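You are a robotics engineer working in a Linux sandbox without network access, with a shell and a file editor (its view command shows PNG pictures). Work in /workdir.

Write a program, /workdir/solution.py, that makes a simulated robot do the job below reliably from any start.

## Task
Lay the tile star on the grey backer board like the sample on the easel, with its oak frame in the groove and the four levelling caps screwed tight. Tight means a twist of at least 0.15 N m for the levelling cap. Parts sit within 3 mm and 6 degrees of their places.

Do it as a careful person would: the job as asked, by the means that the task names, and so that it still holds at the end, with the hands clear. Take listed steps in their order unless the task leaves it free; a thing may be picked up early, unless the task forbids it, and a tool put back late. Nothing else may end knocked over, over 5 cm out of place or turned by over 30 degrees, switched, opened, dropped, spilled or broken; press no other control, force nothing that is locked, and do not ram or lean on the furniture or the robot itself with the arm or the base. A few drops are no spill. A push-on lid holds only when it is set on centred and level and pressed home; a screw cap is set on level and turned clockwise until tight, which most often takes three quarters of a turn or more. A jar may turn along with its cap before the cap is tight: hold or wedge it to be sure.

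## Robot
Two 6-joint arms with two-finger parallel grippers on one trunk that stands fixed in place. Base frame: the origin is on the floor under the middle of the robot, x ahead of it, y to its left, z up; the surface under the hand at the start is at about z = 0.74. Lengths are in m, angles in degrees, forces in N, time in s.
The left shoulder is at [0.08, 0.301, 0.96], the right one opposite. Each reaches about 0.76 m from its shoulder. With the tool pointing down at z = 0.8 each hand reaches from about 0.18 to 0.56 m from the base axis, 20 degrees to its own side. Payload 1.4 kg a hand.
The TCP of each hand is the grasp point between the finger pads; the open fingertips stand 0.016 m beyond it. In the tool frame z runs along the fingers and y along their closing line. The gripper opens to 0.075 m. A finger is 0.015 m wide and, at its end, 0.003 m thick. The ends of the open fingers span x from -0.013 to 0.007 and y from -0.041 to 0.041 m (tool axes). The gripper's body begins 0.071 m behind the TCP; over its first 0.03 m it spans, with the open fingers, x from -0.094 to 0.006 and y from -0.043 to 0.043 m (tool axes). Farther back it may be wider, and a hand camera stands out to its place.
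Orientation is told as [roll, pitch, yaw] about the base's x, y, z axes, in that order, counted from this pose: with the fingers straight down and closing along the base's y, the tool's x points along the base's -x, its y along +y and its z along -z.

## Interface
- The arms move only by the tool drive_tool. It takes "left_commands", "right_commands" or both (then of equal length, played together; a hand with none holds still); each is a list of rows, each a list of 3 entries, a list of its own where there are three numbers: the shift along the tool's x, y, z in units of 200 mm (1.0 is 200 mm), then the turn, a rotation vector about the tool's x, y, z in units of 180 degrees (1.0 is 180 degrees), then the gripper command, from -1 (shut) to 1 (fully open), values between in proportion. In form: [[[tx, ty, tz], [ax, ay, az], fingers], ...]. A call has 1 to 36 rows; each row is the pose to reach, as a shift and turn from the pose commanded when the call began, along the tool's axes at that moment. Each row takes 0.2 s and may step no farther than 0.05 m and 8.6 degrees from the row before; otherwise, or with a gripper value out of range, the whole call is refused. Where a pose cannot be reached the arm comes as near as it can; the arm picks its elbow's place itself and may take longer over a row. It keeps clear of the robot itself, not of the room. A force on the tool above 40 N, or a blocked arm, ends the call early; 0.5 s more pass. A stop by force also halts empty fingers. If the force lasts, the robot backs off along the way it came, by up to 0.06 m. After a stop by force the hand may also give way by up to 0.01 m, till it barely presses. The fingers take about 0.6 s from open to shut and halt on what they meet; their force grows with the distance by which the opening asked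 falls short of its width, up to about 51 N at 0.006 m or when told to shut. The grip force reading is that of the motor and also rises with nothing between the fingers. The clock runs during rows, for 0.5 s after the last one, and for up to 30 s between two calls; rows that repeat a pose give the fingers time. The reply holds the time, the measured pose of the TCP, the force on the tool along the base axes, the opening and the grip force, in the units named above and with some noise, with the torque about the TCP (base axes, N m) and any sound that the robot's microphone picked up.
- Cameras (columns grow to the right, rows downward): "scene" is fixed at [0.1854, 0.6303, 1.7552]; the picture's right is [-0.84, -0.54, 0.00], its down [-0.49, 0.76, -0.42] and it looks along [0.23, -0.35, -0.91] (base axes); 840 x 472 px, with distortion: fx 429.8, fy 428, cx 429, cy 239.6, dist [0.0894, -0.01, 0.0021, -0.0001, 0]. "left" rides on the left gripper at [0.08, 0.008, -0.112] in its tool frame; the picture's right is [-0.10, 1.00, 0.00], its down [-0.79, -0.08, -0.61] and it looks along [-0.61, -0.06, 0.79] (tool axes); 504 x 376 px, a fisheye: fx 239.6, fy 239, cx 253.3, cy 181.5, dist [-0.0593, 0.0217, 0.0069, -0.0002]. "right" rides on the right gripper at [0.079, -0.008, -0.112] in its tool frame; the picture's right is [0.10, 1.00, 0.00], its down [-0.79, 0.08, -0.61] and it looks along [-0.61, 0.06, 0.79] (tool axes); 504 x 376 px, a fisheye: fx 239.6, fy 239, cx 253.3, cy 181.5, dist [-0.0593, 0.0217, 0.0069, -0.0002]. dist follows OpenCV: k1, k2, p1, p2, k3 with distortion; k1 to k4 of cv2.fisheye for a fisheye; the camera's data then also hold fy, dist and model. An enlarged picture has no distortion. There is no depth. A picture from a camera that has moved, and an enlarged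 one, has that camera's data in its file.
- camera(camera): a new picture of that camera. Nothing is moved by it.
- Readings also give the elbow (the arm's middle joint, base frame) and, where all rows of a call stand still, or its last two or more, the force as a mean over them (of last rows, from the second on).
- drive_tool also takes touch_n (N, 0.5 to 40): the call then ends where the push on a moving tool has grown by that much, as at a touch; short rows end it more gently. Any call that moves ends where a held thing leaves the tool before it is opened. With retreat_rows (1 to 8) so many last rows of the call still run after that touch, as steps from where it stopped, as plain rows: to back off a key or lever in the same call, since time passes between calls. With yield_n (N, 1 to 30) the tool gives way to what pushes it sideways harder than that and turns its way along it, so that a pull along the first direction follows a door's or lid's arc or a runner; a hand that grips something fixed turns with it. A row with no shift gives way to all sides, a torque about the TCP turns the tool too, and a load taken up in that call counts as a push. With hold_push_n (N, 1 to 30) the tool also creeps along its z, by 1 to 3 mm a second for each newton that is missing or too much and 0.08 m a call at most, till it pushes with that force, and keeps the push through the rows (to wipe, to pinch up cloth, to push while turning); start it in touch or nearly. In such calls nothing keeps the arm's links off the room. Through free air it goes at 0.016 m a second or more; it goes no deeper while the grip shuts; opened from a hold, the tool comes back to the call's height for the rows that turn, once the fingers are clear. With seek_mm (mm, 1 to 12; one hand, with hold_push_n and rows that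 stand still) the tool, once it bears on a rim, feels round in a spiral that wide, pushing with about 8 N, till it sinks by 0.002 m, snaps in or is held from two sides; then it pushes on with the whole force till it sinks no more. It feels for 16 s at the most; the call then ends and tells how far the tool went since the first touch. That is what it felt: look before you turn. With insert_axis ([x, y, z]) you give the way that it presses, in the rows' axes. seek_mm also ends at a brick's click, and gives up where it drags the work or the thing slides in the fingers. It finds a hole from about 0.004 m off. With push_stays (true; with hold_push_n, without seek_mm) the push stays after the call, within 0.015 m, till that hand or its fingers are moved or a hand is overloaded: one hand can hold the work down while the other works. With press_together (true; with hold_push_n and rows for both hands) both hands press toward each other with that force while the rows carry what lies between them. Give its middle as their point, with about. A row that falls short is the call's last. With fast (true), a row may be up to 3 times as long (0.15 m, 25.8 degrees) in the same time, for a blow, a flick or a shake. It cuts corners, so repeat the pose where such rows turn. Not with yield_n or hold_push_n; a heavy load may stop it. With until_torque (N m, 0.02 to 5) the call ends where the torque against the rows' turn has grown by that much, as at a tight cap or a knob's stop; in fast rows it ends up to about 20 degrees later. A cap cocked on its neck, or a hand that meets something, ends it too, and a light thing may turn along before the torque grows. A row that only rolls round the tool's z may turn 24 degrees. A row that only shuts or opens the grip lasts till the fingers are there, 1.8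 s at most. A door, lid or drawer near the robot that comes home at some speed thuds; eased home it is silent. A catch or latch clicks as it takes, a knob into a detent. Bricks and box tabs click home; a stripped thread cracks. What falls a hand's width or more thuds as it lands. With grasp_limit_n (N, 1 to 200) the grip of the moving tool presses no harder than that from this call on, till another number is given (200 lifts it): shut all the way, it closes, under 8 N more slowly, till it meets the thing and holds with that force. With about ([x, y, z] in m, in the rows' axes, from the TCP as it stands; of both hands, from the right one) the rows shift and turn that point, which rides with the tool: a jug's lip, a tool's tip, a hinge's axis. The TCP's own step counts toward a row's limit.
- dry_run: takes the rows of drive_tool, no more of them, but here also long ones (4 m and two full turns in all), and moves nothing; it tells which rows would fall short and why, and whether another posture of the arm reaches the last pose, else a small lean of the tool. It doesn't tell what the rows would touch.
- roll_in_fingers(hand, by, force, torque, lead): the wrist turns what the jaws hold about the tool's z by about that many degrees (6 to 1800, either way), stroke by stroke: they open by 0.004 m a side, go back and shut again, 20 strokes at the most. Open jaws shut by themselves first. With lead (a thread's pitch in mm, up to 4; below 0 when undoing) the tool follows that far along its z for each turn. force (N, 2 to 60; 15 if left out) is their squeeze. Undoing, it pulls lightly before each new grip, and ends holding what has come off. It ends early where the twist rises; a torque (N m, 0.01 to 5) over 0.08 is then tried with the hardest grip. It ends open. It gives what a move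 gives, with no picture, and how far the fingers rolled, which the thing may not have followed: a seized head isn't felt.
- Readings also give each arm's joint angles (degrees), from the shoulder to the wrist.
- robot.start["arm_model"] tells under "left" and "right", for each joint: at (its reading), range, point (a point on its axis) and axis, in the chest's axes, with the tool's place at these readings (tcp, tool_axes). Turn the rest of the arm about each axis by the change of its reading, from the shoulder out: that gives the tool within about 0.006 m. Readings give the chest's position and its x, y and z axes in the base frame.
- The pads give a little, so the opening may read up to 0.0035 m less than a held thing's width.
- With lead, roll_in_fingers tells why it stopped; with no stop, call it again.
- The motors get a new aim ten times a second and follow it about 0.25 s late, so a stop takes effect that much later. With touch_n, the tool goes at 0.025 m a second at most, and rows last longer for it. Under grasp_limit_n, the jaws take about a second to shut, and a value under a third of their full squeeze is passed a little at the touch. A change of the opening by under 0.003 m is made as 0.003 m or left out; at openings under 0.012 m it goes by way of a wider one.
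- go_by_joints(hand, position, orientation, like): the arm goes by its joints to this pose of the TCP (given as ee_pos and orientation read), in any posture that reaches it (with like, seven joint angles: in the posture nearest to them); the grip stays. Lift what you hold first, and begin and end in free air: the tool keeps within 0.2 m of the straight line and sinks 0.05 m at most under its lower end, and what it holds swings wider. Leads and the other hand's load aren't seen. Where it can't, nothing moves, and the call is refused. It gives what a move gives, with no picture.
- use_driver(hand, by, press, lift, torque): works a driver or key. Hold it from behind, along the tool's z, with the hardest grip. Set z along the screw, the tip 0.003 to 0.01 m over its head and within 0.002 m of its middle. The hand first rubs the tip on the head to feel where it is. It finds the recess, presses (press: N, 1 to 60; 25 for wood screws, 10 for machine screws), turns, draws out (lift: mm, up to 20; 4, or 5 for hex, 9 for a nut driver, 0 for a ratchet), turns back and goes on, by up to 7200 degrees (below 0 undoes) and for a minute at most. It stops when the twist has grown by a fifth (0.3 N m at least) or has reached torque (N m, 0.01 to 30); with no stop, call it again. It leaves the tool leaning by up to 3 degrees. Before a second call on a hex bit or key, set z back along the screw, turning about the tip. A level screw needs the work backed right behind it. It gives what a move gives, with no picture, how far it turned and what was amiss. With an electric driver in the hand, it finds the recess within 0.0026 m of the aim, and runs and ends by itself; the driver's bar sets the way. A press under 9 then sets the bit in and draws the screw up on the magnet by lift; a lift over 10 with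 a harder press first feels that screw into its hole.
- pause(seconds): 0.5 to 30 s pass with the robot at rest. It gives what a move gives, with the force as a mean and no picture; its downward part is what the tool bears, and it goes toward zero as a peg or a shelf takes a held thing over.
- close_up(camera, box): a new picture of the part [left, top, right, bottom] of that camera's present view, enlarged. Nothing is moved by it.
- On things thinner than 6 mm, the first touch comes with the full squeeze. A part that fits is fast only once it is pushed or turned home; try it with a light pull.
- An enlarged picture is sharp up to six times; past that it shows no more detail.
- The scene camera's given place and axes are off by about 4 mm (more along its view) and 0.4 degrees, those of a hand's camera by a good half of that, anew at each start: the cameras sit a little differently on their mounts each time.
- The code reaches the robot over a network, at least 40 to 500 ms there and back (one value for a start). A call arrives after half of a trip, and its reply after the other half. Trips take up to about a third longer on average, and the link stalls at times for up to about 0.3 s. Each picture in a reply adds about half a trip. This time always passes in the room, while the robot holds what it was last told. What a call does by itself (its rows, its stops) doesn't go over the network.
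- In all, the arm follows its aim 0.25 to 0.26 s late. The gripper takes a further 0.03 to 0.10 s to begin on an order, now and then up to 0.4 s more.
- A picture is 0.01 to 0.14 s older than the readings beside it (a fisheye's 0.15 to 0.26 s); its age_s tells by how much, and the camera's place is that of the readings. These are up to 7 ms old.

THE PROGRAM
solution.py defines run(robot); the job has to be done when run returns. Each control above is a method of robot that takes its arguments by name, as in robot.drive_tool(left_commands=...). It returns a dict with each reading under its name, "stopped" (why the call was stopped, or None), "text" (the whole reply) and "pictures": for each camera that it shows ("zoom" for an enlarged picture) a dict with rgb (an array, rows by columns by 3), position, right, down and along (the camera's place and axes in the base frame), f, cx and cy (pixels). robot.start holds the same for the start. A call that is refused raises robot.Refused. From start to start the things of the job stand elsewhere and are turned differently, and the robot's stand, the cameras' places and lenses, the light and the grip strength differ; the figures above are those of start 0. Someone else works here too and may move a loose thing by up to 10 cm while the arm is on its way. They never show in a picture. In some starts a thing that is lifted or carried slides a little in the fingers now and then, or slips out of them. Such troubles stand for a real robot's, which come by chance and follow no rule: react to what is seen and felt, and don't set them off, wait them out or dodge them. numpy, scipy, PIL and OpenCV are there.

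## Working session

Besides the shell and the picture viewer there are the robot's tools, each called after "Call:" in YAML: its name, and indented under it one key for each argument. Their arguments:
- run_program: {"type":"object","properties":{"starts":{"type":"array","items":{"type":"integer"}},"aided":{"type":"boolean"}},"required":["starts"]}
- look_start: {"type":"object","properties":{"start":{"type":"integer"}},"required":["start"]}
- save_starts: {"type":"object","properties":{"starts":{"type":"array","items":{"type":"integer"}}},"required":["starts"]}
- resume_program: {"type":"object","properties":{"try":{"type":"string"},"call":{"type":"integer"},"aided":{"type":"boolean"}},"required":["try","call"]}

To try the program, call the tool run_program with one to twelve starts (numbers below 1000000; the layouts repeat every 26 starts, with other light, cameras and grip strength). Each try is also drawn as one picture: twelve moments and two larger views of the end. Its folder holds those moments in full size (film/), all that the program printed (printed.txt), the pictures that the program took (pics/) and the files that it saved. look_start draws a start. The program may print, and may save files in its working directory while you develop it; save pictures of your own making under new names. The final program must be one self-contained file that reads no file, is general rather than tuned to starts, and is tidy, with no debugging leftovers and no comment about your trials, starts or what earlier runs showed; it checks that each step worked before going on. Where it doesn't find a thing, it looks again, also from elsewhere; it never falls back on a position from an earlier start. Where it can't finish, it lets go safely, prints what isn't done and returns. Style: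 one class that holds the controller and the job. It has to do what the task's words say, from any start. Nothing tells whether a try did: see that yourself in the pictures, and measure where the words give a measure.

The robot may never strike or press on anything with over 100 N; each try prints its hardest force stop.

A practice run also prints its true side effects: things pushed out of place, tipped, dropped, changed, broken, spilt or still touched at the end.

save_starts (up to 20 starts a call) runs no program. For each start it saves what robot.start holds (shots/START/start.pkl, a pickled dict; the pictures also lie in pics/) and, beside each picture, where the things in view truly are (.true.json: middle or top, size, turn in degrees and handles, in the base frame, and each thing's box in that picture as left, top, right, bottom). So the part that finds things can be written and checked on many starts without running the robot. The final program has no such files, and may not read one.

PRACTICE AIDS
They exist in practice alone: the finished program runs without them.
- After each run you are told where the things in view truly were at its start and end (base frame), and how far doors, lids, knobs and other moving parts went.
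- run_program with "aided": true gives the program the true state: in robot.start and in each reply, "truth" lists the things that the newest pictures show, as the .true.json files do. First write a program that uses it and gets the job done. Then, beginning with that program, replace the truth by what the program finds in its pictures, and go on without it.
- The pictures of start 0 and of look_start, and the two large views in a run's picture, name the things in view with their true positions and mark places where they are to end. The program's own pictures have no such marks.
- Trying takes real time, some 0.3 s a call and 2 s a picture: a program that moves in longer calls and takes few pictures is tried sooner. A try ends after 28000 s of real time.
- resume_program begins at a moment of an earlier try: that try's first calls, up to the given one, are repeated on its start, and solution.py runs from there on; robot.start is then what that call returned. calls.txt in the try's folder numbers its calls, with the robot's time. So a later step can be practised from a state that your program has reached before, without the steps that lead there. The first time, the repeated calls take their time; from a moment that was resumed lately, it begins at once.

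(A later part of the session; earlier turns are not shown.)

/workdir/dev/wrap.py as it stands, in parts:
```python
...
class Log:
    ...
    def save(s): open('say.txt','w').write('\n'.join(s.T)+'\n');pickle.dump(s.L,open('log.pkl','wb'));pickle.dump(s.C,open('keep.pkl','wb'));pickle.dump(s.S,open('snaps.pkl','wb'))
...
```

View /workdir/v/m69.png

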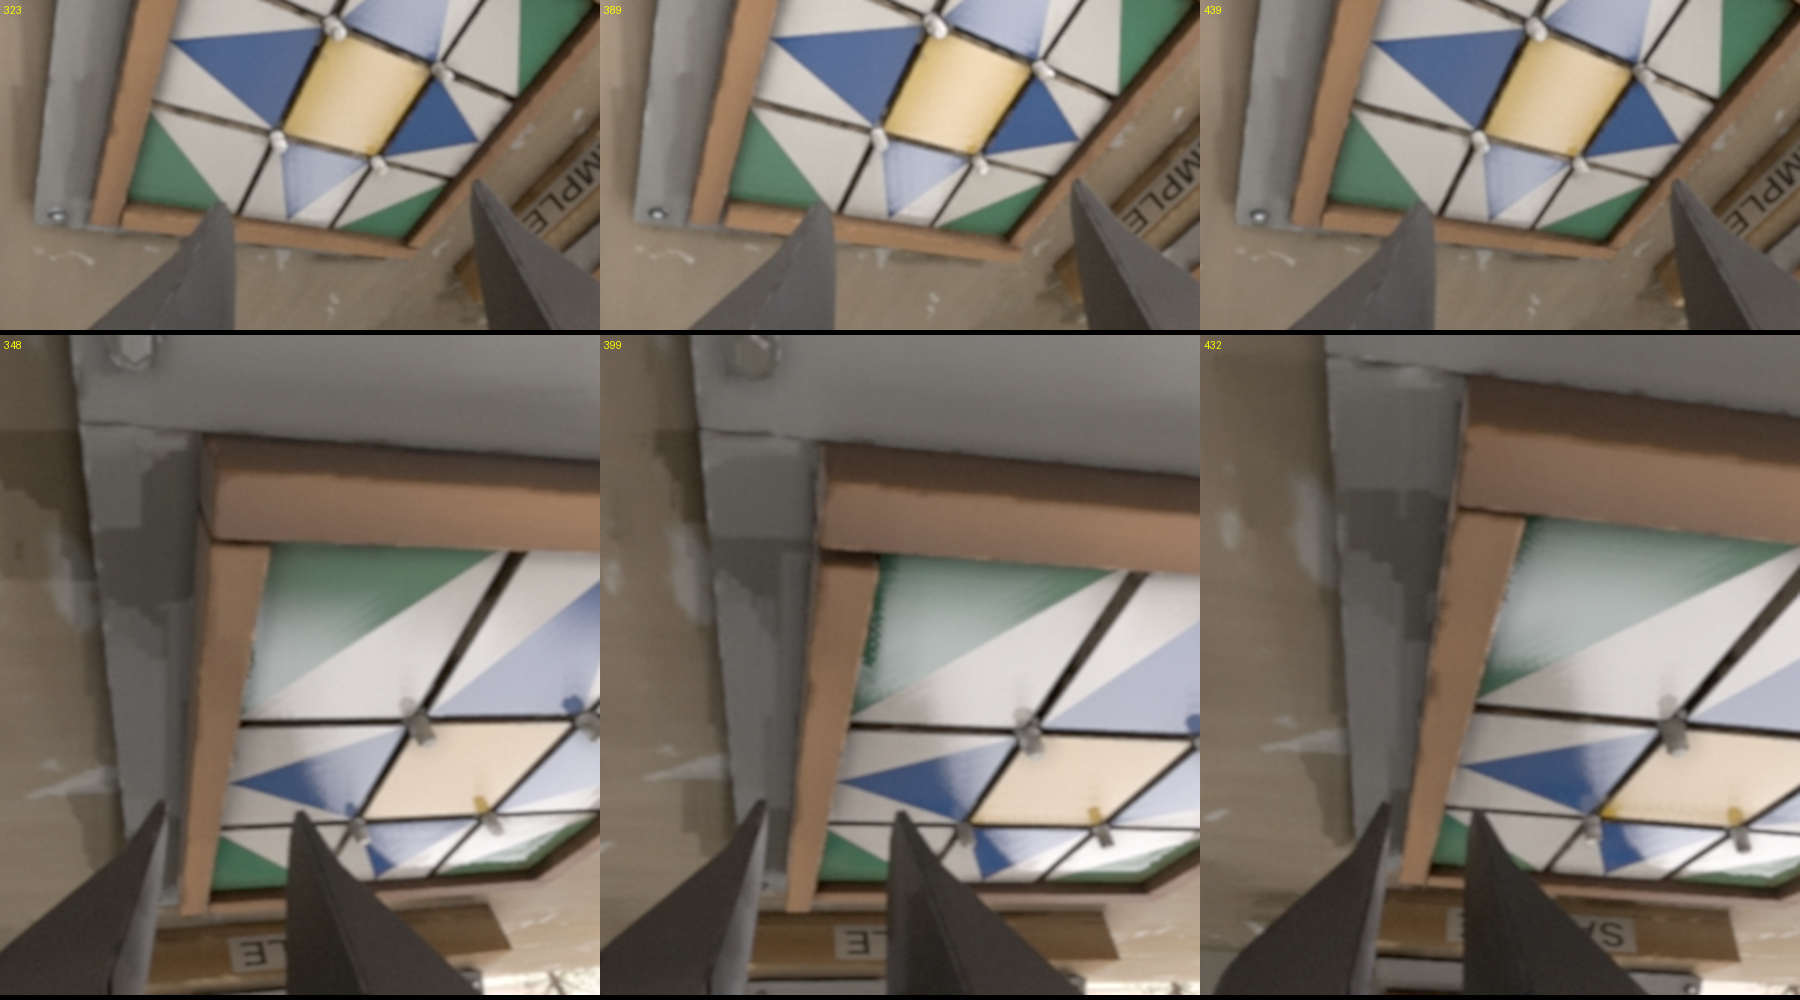

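Call:
run_program:
  starts: [70,71,73,75,76,77,79,80,82,83,84,85]

```text
start 70: the program ran to its end; ended at 1610 s after 615 calls; force stops 0; side effects: none; picture: runs/056_start70/film.png
truly, at the start (base frame, m): blue and white tile middle [0.414, -0.234, 0.745], turned -52.0 degrees; green and white tile middle [0.306, -0.552, 0.745], turned -142.0 degrees; oak frame strip middle [0.282, 0.305, 0.752], turned 85.0 degrees; blue and white tile middle [0.377, 0.228, 0.745], turned -107.0 degrees; green and white tile middle [0.523, -0.509, 0.745], turned -163.0 degrees; oak frame strip middle [0.5, -0.304, 0.752], turned -97.0 degrees; blue and white tile middle [0.451, 0.126, 0.745], turned -141.0 degrees; green and white tile middle [0.63, -0.216, 0.745], turned 73.0 degrees; oak frame strip middle [0.611, 0.103, 0.752], turned -82.0 degrees; blue and white tile middle [0.338, 0.463, 0.745], turned 108.0 degrees; green and white tile middle [0.422, -0.332, 0.745], turned 85.0 degrees; oak frame strip middle [0.737, -0.335, 0.752], turned 30.0 degrees; levelling cap middle [0.48, 0.307, 0.751], turned 85.0 degrees; levelling cap middle [0.321, -0.183, 0.751], turned -111.0 degrees; levelling cap middle [0.366, 0.329, 0.751], turned 10.0 degrees; levelling cap middle [0.325, -0.3, 0.751], turned 170.0 degrees
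truly, at the end (base frame, m): blue and white tile middle [0.404, -0.04, 0.761], turned 90.0 degrees; green and white tile middle [0.404, 0.021, 0.761], turned 90.0 degrees; oak frame strip middle [0.561, -0.033, 0.763], turned -90.0 degrees; blue and white tile middle [0.465, -0.101, 0.761], turned 180.0 degrees; green and white tile middle [0.526, -0.101, 0.761], turned -90.0 degrees; oak frame strip middle [0.472, -0.136, 0.763], turned 180.0 degrees; blue and white tile middle [0.525, -0.041, 0.761], turned -90.0 degrees; green and white tile middle [0.526, 0.021, 0.761], turned 0.0 degrees; oak frame strip middle [0.458, 0.056, 0.763], turned 0.0 degrees; blue and white tile middle [0.466, 0.021, 0.761], turned 0.0 degrees; green and white tile middle [0.404, -0.101, 0.761], turned 180.0 degrees; oak frame strip middle [0.369, -0.047, 0.763], turned 90.0 degrees; levelling cap middle [0.495, -0.01, 0.777], turned 23.0 degrees; levelling cap middle [0.495, -0.071, 0.777], turned -159.0 degrees; levelling cap middle [0.435, -0.01, 0.777], turned -139.0 degrees; levelling cap middle [0.435, -0.071, 0.777], turned -51.0 degrees
Setback: a part is not where it was
Setback: a part slipped out of the fingers
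The star is laid and framed, and its caps are tight

start 71: the program ran to its end; ended at 1424 s after 571 calls; force stops 0; side effects: none; picture: runs/056_start71/film.png
truly, at the start (base frame, m): blue and white tile middle [0.312, 0.236, 0.745], turned -130.0 degrees; green and white tile middle [0.562, -0.212, 0.745], turned -5.0 degrees; oak frame strip middle [0.455, 0.331, 0.752], turned -70.0 degrees; blue and white tile middle [0.556, 0.489, 0.745], turned 71.0 degrees; green and white tile middle [0.368, -0.258, 0.745], turned 86.0 degrees; oak frame strip middle [0.488, -0.261, 0.752], turned 89.0 degrees; blue and white tile middle [0.241, 0.047, 0.745], turned -8.0 degrees; green and white tile middle [0.401, -0.156, 0.745], turned 176.0 degrees; oak frame strip middle [0.552, 0.347, 0.752], turned -70.0 degrees; blue and white tile middle [0.27, 0.383, 0.745], turned 66.0 degrees; green and white tile middle [0.244, -0.05, 0.745], turned 134.0 degrees; oak frame strip middle [0.6, 0.017, 0.752], turned -92.0 degrees; levelling cap middle [0.347, 0.473, 0.751], turned -73.0 degrees; levelling cap middle [0.327, -0.13, 0.751], turned -88.0 degrees; levelling cap middle [0.408, 0.204, 0.751], turned -101.0 degrees; levelling cap middle [0.297, -0.391, 0.751], turned 49.0 degrees
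truly, at the end (base frame, m): blue and white tile middle [0.354, 0.06, 0.761], turned 90.0 degrees; green and white tile middle [0.354, 0.121, 0.761], turned 90.0 degrees; oak frame strip middle [0.511, 0.067, 0.763], turned -90.0 degrees; blue and white tile middle [0.476, 0.059, 0.761], turned -91.0 degrees; green and white tile middle [0.354, -0.001, 0.761], turned 180.0 degrees; oak frame strip middle [0.422, -0.036, 0.763], turned 180.0 degrees; blue and white tile middle [0.415, -0.001, 0.761], turned -180.0 degrees; green and white tile middle [0.476, -0.001, 0.761], turned -90.0 degrees; oak frame strip middle [0.319, 0.053, 0.763], turned 90.0 degrees; blue and white tile middle [0.416, 0.121, 0.761], turned 0.0 degrees; green and white tile middle [0.476, 0.121, 0.761], turned 0.0 degrees; oak frame strip middle [0.408, 0.156, 0.763], turned 180.0 degrees; levelling cap middle [0.446, 0.09, 0.777], turned -145.0 degrees; levelling cap middle [0.385, 0.029, 0.777], turned -175.0 degrees; levelling cap middle [0.445, 0.029, 0.777], turned -91.0 degrees; levelling cap middle [0.385, 0.09, 0.777], turned -179.0 degrees
The star is laid and framed, and its caps are tight

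start 73: the program ran to its end; ended at 1520 s after 600 calls; force stops 0; side effects: none; picture: runs/056_start73/film.png
truly, at the start (base frame, m): blue and white tile middle [0.325, 0.121, 0.745], turned 84.0 degrees; green and white tile middle [0.422, -0.409, 0.745], turned -129.0 degrees; oak frame strip middle [0.481, 0.174, 0.752], turned -87.0 degrees; blue and white tile middle [0.386, 0.227, 0.745], turned -130.0 degrees; green and white tile middle [0.312, -0.241, 0.745], turned 53.0 degrees; oak frame strip middle [0.514, -0.401, 0.752], turned -86.0 degrees; blue and white tile middle [0.733, 0.138, 0.745], turned -146.0 degrees; green and white tile middle [0.303, -0.364, 0.745], turned -153.0 degrees; oak frame strip middle [0.575, 0.143, 0.752], turned -126.0 degrees; blue and white tile middle [0.619, 0.318, 0.745], turned -51.0 degrees; green and white tile middle [0.384, -0.6, 0.745], turned -54.0 degrees; oak frame strip middle [0.669, -0.444, 0.752], turned 99.0 degrees; levelling cap middle [0.283, 0.252, 0.751], turned 124.0 degrees; levelling cap middle [0.395, -0.296, 0.751], turned 57.0 degrees; levelling cap middle [0.408, 0.088, 0.751], turned -13.0 degrees; levelling cap middle [0.656, -0.292, 0.751], turned -101.0 degrees
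truly, at the end (base frame, m): blue and white tile middle [0.404, -0.09, 0.761], turned 90.0 degrees; green and white tile middle [0.525, -0.029, 0.761], turned 0.0 degrees; oak frame strip middle [0.561, -0.083, 0.763], turned -90.0 degrees; blue and white tile middle [0.464, -0.151, 0.761], turned 180.0 degrees; green and white tile middle [0.404, -0.029, 0.761], turned 90.0 degrees; oak frame strip middle [0.472, -0.186, 0.763], turned 180.0 degrees; blue and white tile middle [0.526, -0.09, 0.761], turned -90.0 degrees; green and white tile middle [0.404, -0.152, 0.761], turned -179.0 degrees; oak frame strip middle [0.369, -0.097, 0.763], turned -90.0 degrees; blue and white tile middle [0.465, -0.029, 0.761], turned 0.0 degrees; green and white tile middle [0.526, -0.151, 0.761], turned -90.0 degrees; oak frame strip middle [0.458, 0.006, 0.763], turned 180.0 degrees; levelling cap middle [0.434, -0.06, 0.777], turned -5.0 degrees; levelling cap middle [0.495, -0.121, 0.777], turned -129.0 degrees; levelling cap middle [0.495, -0.06, 0.777], turned -59.0 degrees; levelling cap middle [0.434, -0.121, 0.777], turned -104.0 degrees
Setback: a part is not where it was
The star is laid and framed, and its caps are tight

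start 75: the program ran to its end; ended at 1334 s after 572 calls; force stops 0; side effects: none; picture: runs/056_start75/film.png
truly, at the start (base frame, m): blue and white tile middle [0.297, -0.101, 0.745], turned 30.0 degrees; green and white tile middle [0.391, -0.39, 0.745], turned 110.0 degrees; oak frame strip middle [0.495, 0.159, 0.752], turned -81.0 degrees; blue and white tile middle [0.306, 0.016, 0.745], turned -11.0 degrees; green and white tile middle [0.293, -0.437, 0.745], turned -87.0 degrees; oak frame strip middle [0.505, -0.483, 0.752], turned 93.0 degrees; blue and white tile middle [0.382, 0.181, 0.745], turned 162.0 degrees; green and white tile middle [0.357, -0.296, 0.745], turned 75.0 degrees; oak frame strip middle [0.568, 0.198, 0.752], turned -92.0 degrees; blue and white tile middle [0.366, 0.366, 0.745], turned -47.0 degrees; green and white tile middle [0.407, -0.539, 0.745], turned -118.0 degrees; oak frame strip middle [0.609, -0.277, 0.752], turned 167.0 degrees; levelling cap middle [0.293, 0.286, 0.751], turned 113.0 degrees; levelling cap middle [0.445, -0.307, 0.751], turned -126.0 degrees; levelling cap middle [0.652, 0.196, 0.751], turned 97.0 degrees; levelling cap middle [0.409, -0.466, 0.751], turned 168.0 degrees
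truly, at the end (base frame, m): blue and white tile middle [0.526, -0.091, 0.761], turned -90.0 degrees; green and white tile middle [0.525, -0.029, 0.761], turned 0.0 degrees; oak frame strip middle [0.561, -0.083, 0.763], turned -90.0 degrees; blue and white tile middle [0.465, -0.151, 0.761], turned 180.0 degrees; green and white tile middle [0.404, -0.029, 0.761], turned 90.0 degrees; oak frame strip middle [0.472, -0.186, 0.763], turned 180.0 degrees; blue and white tile middle [0.404, -0.09, 0.761], turned 90.0 degrees; green and white tile middle [0.404, -0.151, 0.761], turned -180.0 degrees; oak frame strip middle [0.46, 0.006, 0.763], turned 0.0 degrees; blue and white tile middle [0.465, -0.029, 0.761], turned 0.0 degrees; green and white tile middle [0.526, -0.151, 0.761], turned -90.0 degrees; oak frame strip middle [0.369, -0.097, 0.763], turned -90.0 degrees; levelling cap middle [0.435, -0.06, 0.777], turned -10.0 degrees; levelling cap middle [0.495, -0.121, 0.777], turned -111.0 degrees; levelling cap middle [0.434, -0.121, 0.777], turned 36.0 degrees; levelling cap middle [0.495, -0.06, 0.777], turned -158.0 degrees
Setback: a part is not where it was
The star is laid and framed, and its caps are tight

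start 76: the program ran to its end; ended at 1359 s after 594 calls; force stops 0; side effects: none; picture: runs/056_start76/film.png
truly, at the start (base frame, m): blue and white tile middle [0.352, 0.153, 0.745], turned 63.0 degrees; green and white tile middle [0.492, -0.36, 0.745], turned 92.0 degrees; oak frame strip middle [0.443, 0.452, 0.752], turned 104.0 degrees; blue and white tile middle [0.536, 0.225, 0.745], turned 143.0 degrees; green and white tile middle [0.48, -0.202, 0.745], turned -164.0 degrees; oak frame strip middle [0.576, -0.305, 0.752], turned 177.0 degrees; blue and white tile middle [0.7, 0.188, 0.745], turned 140.0 degrees; green and white tile middle [0.358, -0.105, 0.745], turned 3.0 degrees; oak frame strip middle [0.453, 0.237, 0.752], turned -93.0 degrees; blue and white tile middle [0.634, 0.347, 0.745], turned 41.0 degrees; green and white tile middle [0.613, -0.415, 0.745], turned 63.0 degrees; oak frame strip middle [0.715, -0.203, 0.752], turned 143.0 degrees; levelling cap middle [0.396, 0.239, 0.751], turned 122.0 degrees; levelling cap middle [0.347, -0.235, 0.751], turned -39.0 degrees; levelling cap middle [0.625, 0.201, 0.751], turned -9.0 degrees; levelling cap middle [0.503, -0.437, 0.751], turned 80.0 degrees
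truly, at the end (base frame, m): blue and white tile middle [0.515, -0.051, 0.761], turned 180.0 degrees; green and white tile middle [0.454, 0.071, 0.761], turned 90.0 degrees; oak frame strip middle [0.611, 0.017, 0.763], turned -90.0 degrees; blue and white tile middle [0.454, 0.009, 0.761], turned 90.0 degrees; green and white tile middle [0.454, -0.051, 0.761], turned 180.0 degrees; oak frame strip middle [0.522, -0.086, 0.763], turned 180.0 degrees; blue and white tile middle [0.576, 0.01, 0.761], turned -90.0 degrees; green and white tile middle [0.577, 0.07, 0.761], turned -1.0 degrees; oak frame strip middle [0.419, 0.003, 0.763], turned -90.0 degrees; blue and white tile middle [0.516, 0.071, 0.761], turned 0.0 degrees; green and white tile middle [0.576, -0.051, 0.761], turned -90.0 degrees; oak frame strip middle [0.508, 0.106, 0.763], turned 180.0 degrees; levelling cap middle [0.546, 0.04, 0.777], turned 158.0 degrees; levelling cap middle [0.485, -0.021, 0.777], turned 18.0 degrees; levelling cap middle [0.485, 0.04, 0.777], turned -77.0 degrees; levelling cap middle [0.545, -0.021, 0.777], turned 108.0 degrees
The star is laid and framed, and its caps are tight

start 77: the program ran to its end; ended at 1356 s after 590 calls; force stops 0; side effects: none; picture: runs/056_start77/film.png
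truly, at the start (base frame, m): blue and white tile middle [0.449, 0.198, 0.745], turned 174.0 degrees; green and white tile middle [0.303, -0.008, 0.745], turned 19.0 degrees; oak frame strip middle [0.505, 0.23, 0.752], turned -90.0 degrees; blue and white tile middle [0.534, 0.428, 0.745], turned -33.0 degrees; green and white tile middle [0.293, -0.245, 0.745], turned -75.0 degrees; oak frame strip middle [0.561, -0.381, 0.752], turned -148.0 degrees; blue and white tile middle [0.56, 0.26, 0.745], turned 88.0 degrees; green and white tile middle [0.284, -0.118, 0.745], turned -72.0 degrees; oak frame strip middle [0.306, 0.189, 0.752], turned 45.0 degrees; blue and white tile middle [0.645, 0.136, 0.745], turned 26.0 degrees; green and white tile middle [0.384, -0.259, 0.745], turned -161.0 degrees; oak frame strip middle [0.611, -0.219, 0.752], turned 154.0 degrees; levelling cap middle [0.42, 0.306, 0.751], turned -54.0 degrees; levelling cap middle [0.316, -0.346, 0.751], turned -98.0 degrees; levelling cap middle [0.401, 0.381, 0.751], turned 101.0 degrees; levelling cap middle [0.388, -0.344, 0.751], turned 112.0 degrees
truly, at the end (base frame, m): blue and white tile middle [0.404, -0.04, 0.761], turned 90.0 degrees; green and white tile middle [0.404, 0.021, 0.761], turned 90.0 degrees; oak frame strip middle [0.561, -0.033, 0.763], turned -90.0 degrees; blue and white tile middle [0.465, 0.021, 0.761], turned 0.0 degrees; green and white tile middle [0.526, 0.021, 0.761], turned 0.0 degrees; oak frame strip middle [0.472, -0.136, 0.763], turned 180.0 degrees; blue and white tile middle [0.465, -0.101, 0.761], turned 180.0 degrees; green and white tile middle [0.404, -0.101, 0.761], turned -180.0 degrees; oak frame strip middle [0.46, 0.056, 0.763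], turned 0.0 degrees; blue and white tile middle [0.525, -0.041, 0.761], turned -90.0 degrees; green and white tile middle [0.526, -0.101, 0.761], turned -90.0 degrees; oak frame strip middle [0.369, -0.047, 0.763], turned -90.0 degrees; levelling cap middle [0.435, -0.071, 0.777], turned -74.0 degrees; levelling cap middle [0.495, -0.01, 0.777], turned 0.0 degrees; levelling cap middle [0.435, -0.01, 0.777], turned -4.0 degrees; levelling cap middle [0.495, -0.071, 0.777], turned -162.0 degrees
Setback: the fingers did not get hold
Setback: a part is not where it was
The star is laid and framed, and its caps are tight

start 79: the program ran to its end; ended at 1502 s after 645 calls; force stops 0; side effects: none; picture: runs/056_start79/film.png
truly, at the start (base frame, m): blue and white tile middle [0.496, 0.186, 0.745], turned -150.0 degrees; green and white tile middle [0.444, -0.431, 0.745], turned -164.0 degrees; oak frame strip middle [0.526, 0.4, 0.752], turned -176.0 degrees; blue and white tile middle [0.568, 0.305, 0.745], turned -58.0 degrees; green and white tile middle [0.369, -0.165, 0.745], turned -116.0 degrees; oak frame strip middle [0.714, -0.311, 0.752], turned -140.0 degrees; blue and white tile middle [0.671, -0.006, 0.745], turned -2.0 degrees; green and white tile middle [0.644, -0.181, 0.745], turned -143.0 degrees; oak frame strip middle [0.652, 0.179, 0.752], turned -13.0 degrees; blue and white tile middle [0.347, 0.119, 0.745], turned 110.0 degrees; green and white tile middle [0.334, -0.464, 0.745], turned 169.0 degrees; oak frame strip middle [0.532, -0.316, 0.752], turned -87.0 degrees; levelling cap middle [0.405, 0.258, 0.751], turned 115.0 degrees; levelling cap middle [0.375, -0.309, 0.751], turned -12.0 degrees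; levelling cap middle [0.341, 0.347, 0.751], turned -102.0 degrees; levelling cap middle [0.593, -0.457, 0.751], turned -91.0 degrees
truly, at the end (base frame, m): blue and white tile middle [0.454, 0.01, 0.761], turned 90.0 degrees; green and white tile middle [0.576, -0.051, 0.761], turned -90.0 degrees; oak frame strip middle [0.522, -0.086, 0.763], turned 180.0 degrees; blue and white tile middle [0.515, 0.071, 0.761], turned 0.0 degrees; green and white tile middle [0.454, -0.05, 0.761], turned 180.0 degrees; oak frame strip middle [0.419, 0.003, 0.763], turned -90.0 degrees; blue and white tile middle [0.577, 0.009, 0.761], turned -91.0 degrees; green and white tile middle [0.576, 0.071, 0.761], turned 0.0 degrees; oak frame strip middle [0.51, 0.106, 0.763], turned 0.0 degrees; blue and white tile middle [0.515, -0.051, 0.761], turned -180.0 degrees; green and white tile middle [0.454, 0.071, 0.761], turned 90.0 degrees; oak frame strip middle [0.611, 0.017, 0.763], turned 90.0 degrees; levelling cap middle [0.545, 0.04, 0.777], turned 52.0 degrees; levelling cap middle [0.545, -0.02, 0.777], turned 66.0 degrees; levelling cap middle [0.485, 0.04, 0.777], turned 111.0 degrees; levelling cap middle [0.485, -0.02, 0.777], turned -65.0 degrees
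The star is laid and framed, and its caps are tight

start 80: the program ran to its end; ended at 1686 s after 609 calls; force stops 0; side effects: none; picture: runs/056_start80/film.png
truly, at the start (base frame, m): blue and white tile middle [0.425, 0.371, 0.745], turned 33.0 degrees; green and white tile middle [0.295, -0.182, 0.745], turned 19.0 degrees; oak frame strip middle [0.443, 0.195, 0.752], turned -85.0 degrees; blue and white tile middle [0.269, -0.03, 0.745], turned 108.0 degrees; green and white tile middle [0.523, -0.261, 0.745], turned 135.0 degrees; oak frame strip middle [0.413, -0.545, 0.752], turned -26.0 degrees; blue and white tile middle [0.751, 0.12, 0.745], turned -132.0 degrees; green and white tile middle [0.383, -0.269, 0.745], turned 177.0 degrees; oak frame strip middle [0.544, 0.134, 0.752], turned -100.0 degrees; blue and white tile middle [0.359, 0.244, 0.745], turned 46.0 degrees; green and white tile middle [0.53, -0.396, 0.745], turned -55.0 degrees; oak frame strip middle [0.646, -0.3, 0.752], turned -69.0 degrees; levelling cap middle [0.407, 0.062, 0.751], turned 154.0 degrees; levelling cap middle [0.61, -0.449, 0.751], turned 139.0 degrees; levelling cap middle [0.331, 0.368, 0.751], turned 55.0 degrees; levelling cap middle [0.286, -0.49, 0.751], turned -13.0 degrees
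truly, at the end (base frame, m): blue and white tile middle [0.465, -0.029, 0.761], turned 0.0 degrees; green and white tile middle [0.404, -0.029, 0.761], turned 90.0 degrees; oak frame strip middle [0.561, -0.083, 0.763], turned -90.0 degrees; blue and white tile middle [0.404, -0.09, 0.761], turned 90.0 degrees; green and white tile middle [0.525, -0.151, 0.761], turned -90.0 degrees; oak frame strip middle [0.472, -0.186, 0.763], turned 0.0 degrees; blue and white tile middle [0.464, -0.151, 0.761], turned 180.0 degrees; green and white tile middle [0.404, -0.151, 0.761], turned -180.0 degrees; oak frame strip middle [0.46, 0.006, 0.763], turned 0.0 degrees; blue and white tile middle [0.525, -0.091, 0.761], turned -90.0 degrees; green and white tile middle [0.526, -0.029, 0.761], turned 0.0 degrees; oak frame strip middle [0.369, -0.095, 0.763], turned 90.0 degrees; levelling cap middle [0.495, -0.06, 0.777], turned 72.0 degrees; levelling cap middle [0.434, -0.121, 0.777], turned 160.0 degrees; levelling cap middle [0.435, -0.06, 0.777], turned -96.0 degrees; levelling cap middle [0.495, -0.121, 0.777], turned 68.0 degrees
A frame strip is not in its place
The star is laid and framed, and its caps are tight

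start 82: the program ran to its end; ended at 1569 s after 671 calls; force stops 0; side effects: none; picture: runs/056_start82/film.png
truly, at the start (base frame, m): blue and white tile middle [0.384, 0.159, 0.745], turned -96.0 degrees; green and white tile middle [0.758, -0.355, 0.745], turned 156.0 degrees; oak frame strip middle [0.531, 0.169, 0.752], turned 164.0 degrees; blue and white tile middle [0.395, 0.023, 0.745], turned -52.0 degrees; green and white tile middle [0.643, -0.539, 0.745], turned -130.0 degrees; oak frame strip middle [0.525, -0.365, 0.752], turned 78.0 degrees; blue and white tile middle [0.566, 0.261, 0.745], turned 41.0 degrees; green and white tile middle [0.389, -0.132, 0.745], turned -54.0 degrees; oak frame strip middle [0.696, 0.075, 0.752], turned 178.0 degrees; blue and white tile middle [0.45, 0.29, 0.745], turned -154.0 degrees; green and white tile middle [0.722, -0.222, 0.745], turned 175.0 degrees; oak frame strip middle [0.596, -0.325, 0.752], turned -93.0 degrees; levelling cap middle [0.508, 0.393, 0.751], turned 85.0 degrees; levelling cap middle [0.408, -0.284, 0.751], turned 157.0 degrees; levelling cap middle [0.78, 0.205, 0.751], turned 73.0 degrees; levelling cap middle [0.375, -0.215, 0.751], turned -114.0 degrees
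truly, at the end (base frame, m): blue and white tile middle [0.565, -0.151, 0.761], turned 180.0 degrees; green and white tile middle [0.627, -0.03, 0.761], turned 0.0 degrees; oak frame strip middle [0.469, -0.097, 0.763], turned 90.0 degrees; blue and white tile middle [0.504, -0.091, 0.761], turned 90.0 degrees; green and white tile middle [0.626, -0.151, 0.761], turned -90.0 degrees; oak frame strip middle [0.661, -0.083, 0.763], turned 90.0 degrees; blue and white tile middle [0.565, -0.029, 0.761], turned 0.0 degrees; green and white tile middle [0.504, -0.151, 0.761], turned -180.0 degrees; oak frame strip middle [0.56, 0.006, 0.763], turned 180.0 degrees; blue and white tile middle [0.627, -0.091, 0.761], turned -90.0 degrees; green and white tile middle [0.504, -0.029, 0.761], turned 90.0 degrees; oak frame strip middle [0.572, -0.186, 0.763], turned -180.0 degrees; levelling cap middle [0.535, -0.06, 0.777], turned 10.0 degrees; levelling cap middle [0.595, -0.06, 0.777], turned -148.0 degrees; levelling cap middle [0.534, -0.121, 0.777], turned 57.0 degrees; levelling cap middle [0.595, -0.121, 0.777], turned -42.0 degrees
The star is laid and framed, and its caps are tight

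start 83: the program ran to its end; ended at 1603 s after 700 calls; force stops 0; side effects: none; picture: runs/056_start83/film.png
truly, at the start (base frame, m): blue and white tile middle [0.472, 0.151, 0.745], turned -146.0 degrees; green and white tile middle [0.483, -0.206, 0.745], turned -125.0 degrees; oak frame strip middle [0.599, 0.274, 0.752], turned -90.0 degrees; blue and white tile middle [0.44, 0.292, 0.745], turned -12.0 degrees; green and white tile middle [0.545, -0.424, 0.745], turned -75.0 degrees; oak frame strip middle [0.716, -0.346, 0.752], turned 75.0 degrees; blue and white tile middle [0.371, 0.083, 0.745], turned -71.0 degrees; green and white tile middle [0.504, -0.552, 0.745], turned 95.0 degrees; oak frame strip middle [0.797, 0.214, 0.752], turned -91.0 degrees; blue and white tile middle [0.527, 0.302, 0.745], turned -159.0 degrees; green and white tile middle [0.39, -0.085, 0.745], turned -11.0 degrees; oak frame strip middle [0.57, -0.324, 0.752], turned -157.0 degrees; levelling cap middle [0.37, 0.433, 0.751], turned -93.0 degrees; levelling cap middle [0.388, -0.521, 0.751], turned -36.0 degrees; levelling cap middle [0.578, 0.421, 0.751], turned -99.0 degrees; levelling cap middle [0.419, -0.33, 0.751], turned -148.0 degrees
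truly, at the end (base frame, m): blue and white tile middle [0.627, -0.041, 0.761], turned -90.0 degrees; green and white tile middle [0.504, -0.101, 0.761], turned -180.0 degrees; oak frame strip middle [0.572, -0.136, 0.763], turned -180.0 degrees; blue and white tile middle [0.565, 0.021, 0.761], turned 0.0 degrees; green and white tile middle [0.626, 0.021, 0.761], turned 0.0 degrees; oak frame strip middle [0.469, -0.047, 0.763], turned -90.0 degrees; blue and white tile middle [0.565, -0.101, 0.761], turned 180.0 degrees; green and white tile middle [0.504, 0.021, 0.761], turned 90.0 degrees; oak frame strip middle [0.56, 0.056, 0.763], turned 0.0 degrees; blue and white tile middle [0.504, -0.04, 0.761], turned 90.0 degrees; green and white tile middle [0.626, -0.101, 0.761], turned -90.0 degrees; oak frame strip middle [0.661, -0.033, 0.763], turned -90.0 degrees; levelling cap middle [0.535, -0.01, 0.777], turned 162.0 degrees; levelling cap middle [0.595, -0.07, 0.777], turned 85.0 degrees; levelling cap middle [0.535, -0.07, 0.777], turned 168.0 degrees; levelling cap middle [0.595, -0.01, 0.777], turned -76.0 degrees
Setback: a part is not where it was
The star is laid and framed, and its caps are tight

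start 84: the program ran to its end; ended at 1542 s after 664 calls; force stops 0; side effects: none; picture: runs/056_start84/film.png
truly, at the start (base frame, m): blue and white tile middle [0.399, 0.101, 0.745], turned -67.0 degrees; green and white tile middle [0.677, -0.318, 0.745], turned 90.0 degrees; oak frame strip middle [0.589, 0.252, 0.752], turned -96.0 degrees; blue and white tile middle [0.48, 0.445, 0.745], turned -53.0 degrees; green and white tile middle [0.43, -0.2, 0.745], turned -173.0 degrees; oak frame strip middle [0.589, -0.23, 0.752], turned -85.0 degrees; blue and white tile middle [0.598, 0.464, 0.745], turned 175.0 degrees; green and white tile middle [0.565, -0.489, 0.745], turned 55.0 degrees; oak frame strip middle [0.753, 0.26, 0.752], turned 105.0 degrees; blue and white tile middle [0.393, 0.234, 0.745], turned -133.0 degrees; green and white tile middle [0.51, -0.315, 0.745], turned 13.0 degrees; oak frame strip middle [0.712, -0.116, 0.752], turned -95.0 degrees; levelling cap middle [0.515, 0.268, 0.751], turned -56.0 degrees; levelling cap middle [0.557, -0.404, 0.751], turned 49.0 degrees; levelling cap middle [0.393, 0.356, 0.751], turned 122.0 degrees; levelling cap middle [0.404, -0.299, 0.751], turned 148.0 degrees
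truly, at the end (base frame, m): blue and white tile middle [0.627, 0.009, 0.761], turned -90.0 degrees; green and white tile middle [0.626, 0.071, 0.761], turned 0.0 degrees; oak frame strip middle [0.661, 0.017, 0.763], turned 90.0 degrees; blue and white tile middle [0.565, 0.071, 0.761], turned 0.0 degrees; green and white tile middle [0.504, -0.051, 0.761], turned 180.0 degrees; oak frame strip middle [0.572, -0.086, 0.763], turned 180.0 degrees; blue and white tile middle [0.565, -0.051, 0.761], turned 180.0 degrees; green and white tile middle [0.504, 0.071, 0.761], turned 90.0 degrees; oak frame strip middle [0.469, 0.003, 0.763], turned 90.0 degrees; blue and white tile middle [0.504, 0.011, 0.761], turned 89.0 degrees; green and white tile middle [0.626, -0.051, 0.761], turned -90.0 degrees; oak frame strip middle [0.559, 0.106, 0.763], turned 180.0 degrees; levelling cap middle [0.595, 0.04, 0.777], turned -67.0 degrees; levelling cap middle [0.535, -0.021, 0.777], turned 66.0 degrees; levelling cap middle [0.535, 0.04, 0.777], turned 17.0 degrees; levelling cap middle [0.595, -0.021, 0.777], turned 91.0 degrees
Setback: a part is not where it was
The star is laid and framed, and its caps are tight

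start 85: the program ran to its end; ended at 1447 s after 591 calls; force stops 0; side effects: none; picture: runs/056_start85/film.png
truly, at the start (base frame, m): blue and white tile middle [0.35, -0.082, 0.745], turned -136.0 degrees; green and white tile middle [0.397, -0.346, 0.745], turned -36.0 degrees; oak frame strip middle [0.753, 0.233, 0.752], turned -84.0 degrees; blue and white tile middle [0.366, 0.274, 0.745], turned -153.0 degrees; green and white tile middle [0.471, -0.228, 0.745], turned -161.0 degrees; oak frame strip middle [0.554, -0.277, 0.752], turned -77.0 degrees; blue and white tile middle [0.669, -0.073, 0.745], turned -89.0 degrees; green and white tile middle [0.325, -0.197, 0.745], turned 101.0 degrees; oak frame strip middle [0.621, 0.246, 0.752], turned -86.0 degrees; blue and white tile middle [0.455, 0.455, 0.745], turned -45.0 degrees; green and white tile middle [0.583, -0.488, 0.745], turned -65.0 degrees; oak frame strip middle [0.705, -0.304, 0.752], turned 118.0 degrees; levelling cap middle [0.498, 0.336, 0.751], turned 116.0 degrees; levelling cap middle [0.398, -0.422, 0.751], turned -95.0 degrees; levelling cap middle [0.523, 0.12, 0.751], turned -159.0 degrees; levelling cap middle [0.479, -0.378, 0.751], turned -90.0 degrees
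truly, at the end (base frame, m): blue and white tile middle [0.516, -0.101, 0.761], turned -180.0 degrees; green and white tile middle [0.455, 0.021, 0.761], turned 90.0 degrees; oak frame strip middle [0.508, 0.056, 0.763], turned 0.0 degrees; blue and white tile middle [0.454, -0.039, 0.761], turned 89.0 degrees; green and white tile middle [0.576, -0.101, 0.761], turned -90.0 degrees; oak frame strip middle [0.611, -0.033, 0.763], turned 90.0 degrees; blue and white tile middle [0.577, -0.041, 0.761], turned -90.0 degrees; green and white tile middle [0.454, -0.101, 0.761], turned 180.0 degrees; oak frame strip middle [0.522, -0.136, 0.763], turned 0.0 degrees; blue and white tile middle [0.516, 0.021, 0.761], turned 0.0 degrees; green and white tile middle [0.576, 0.021, 0.761], turned 0.0 degrees; oak frame strip middle [0.419, -0.047, 0.763], turned -90.0 degrees; levelling cap middle [0.485, -0.01, 0.777], turned 57.0 degrees; levelling cap middle [0.545, -0.071, 0.777], turned -11.0 degrees; levelling cap middle [0.485, -0.071, 0.777], turned -156.0 degrees; levelling cap middle [0.545, -0.01, 0.777], turned -63.0 degrees
The star is laid and framed, and its caps are tight
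```

```bash
cd /workdir; cmp solution.py final_v1.py && cmp solution.py runs/056_start85/solution.py && echo unchanged; cat runs/05[56]_start*/printed.txt | sort | uniq -c; cat > /tmp/m.py <<'EOF'
from PIL import Image, ImageDraw
import glob,os
fs=sorted(glob.glob('runs/056_start80/pics/*_zoom.png'));fs=[f for f in fs if 200<int(os.path.basename(f)[:3])<400][:56]
W,H=240,200;im=Image.new('RGB',(W*8,H*7))
for k,f in enumerate(fs):
    p=Image.open(f).convert('RGB').resize((W,H));ImageDraw.Draw(p).text((4,4),os.path.basename(f)[:3],fill=(255,255,0));im.paste(p,(k%8*W,k//8*H))
im.save('v/m80.png')
EOF
python3 /tmp/m.py
```

```text
unchanged
      4 A frame strip is not in its place
      1 Setback: a cap does not get tight
     11 Setback: a part is not where it was
      1 Setback: a part slipped out of the fingers
      1 Setback: the fingers did not get hold
      5 Setback: the hand did not get there
     22 The star is laid and framed, and its caps are tight
```

View /workdir/v/m80.png

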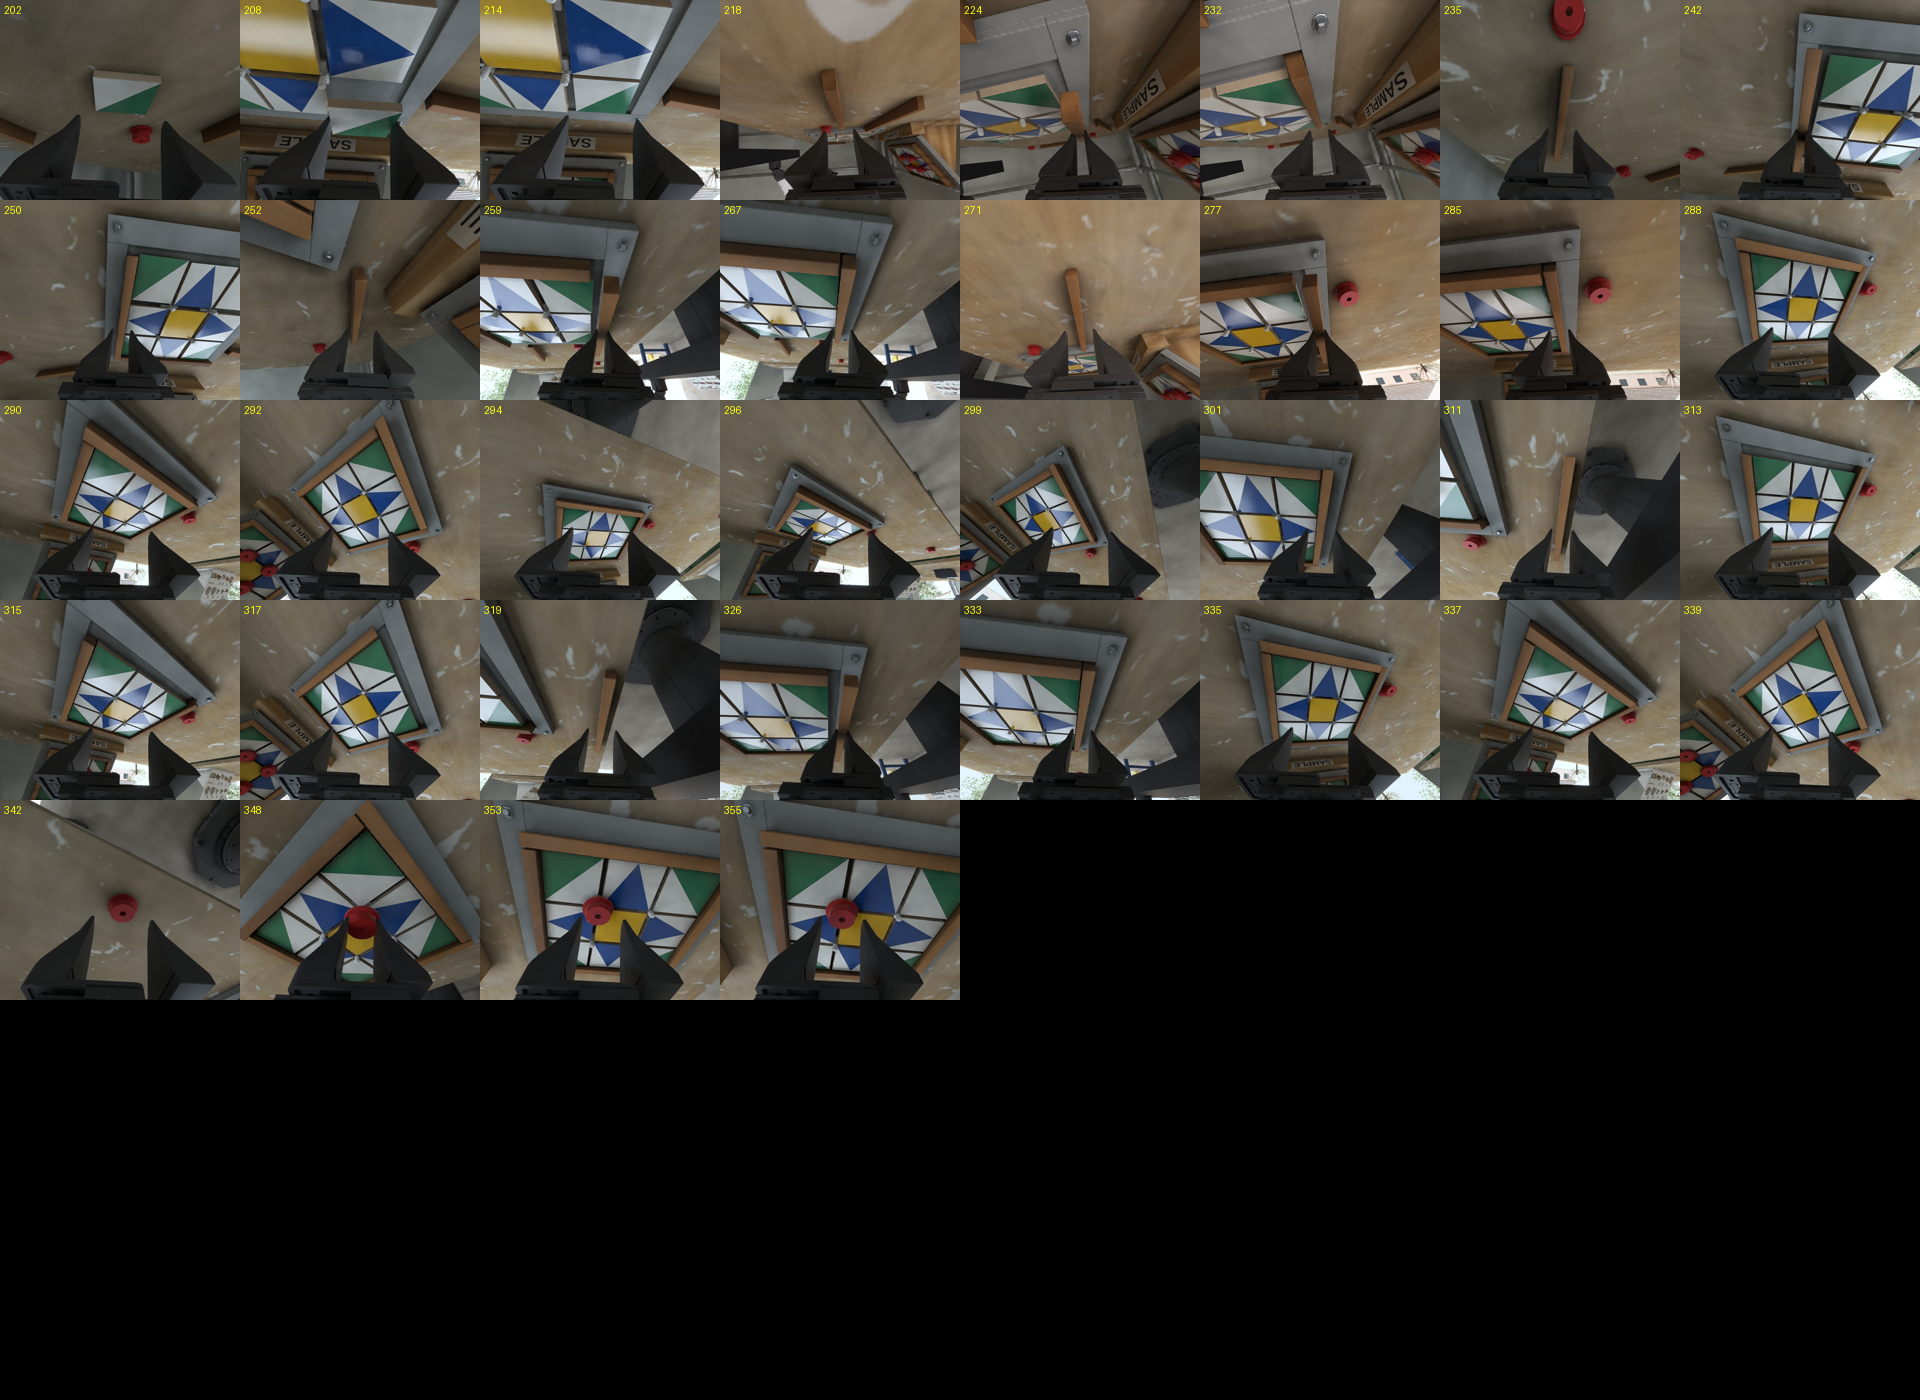

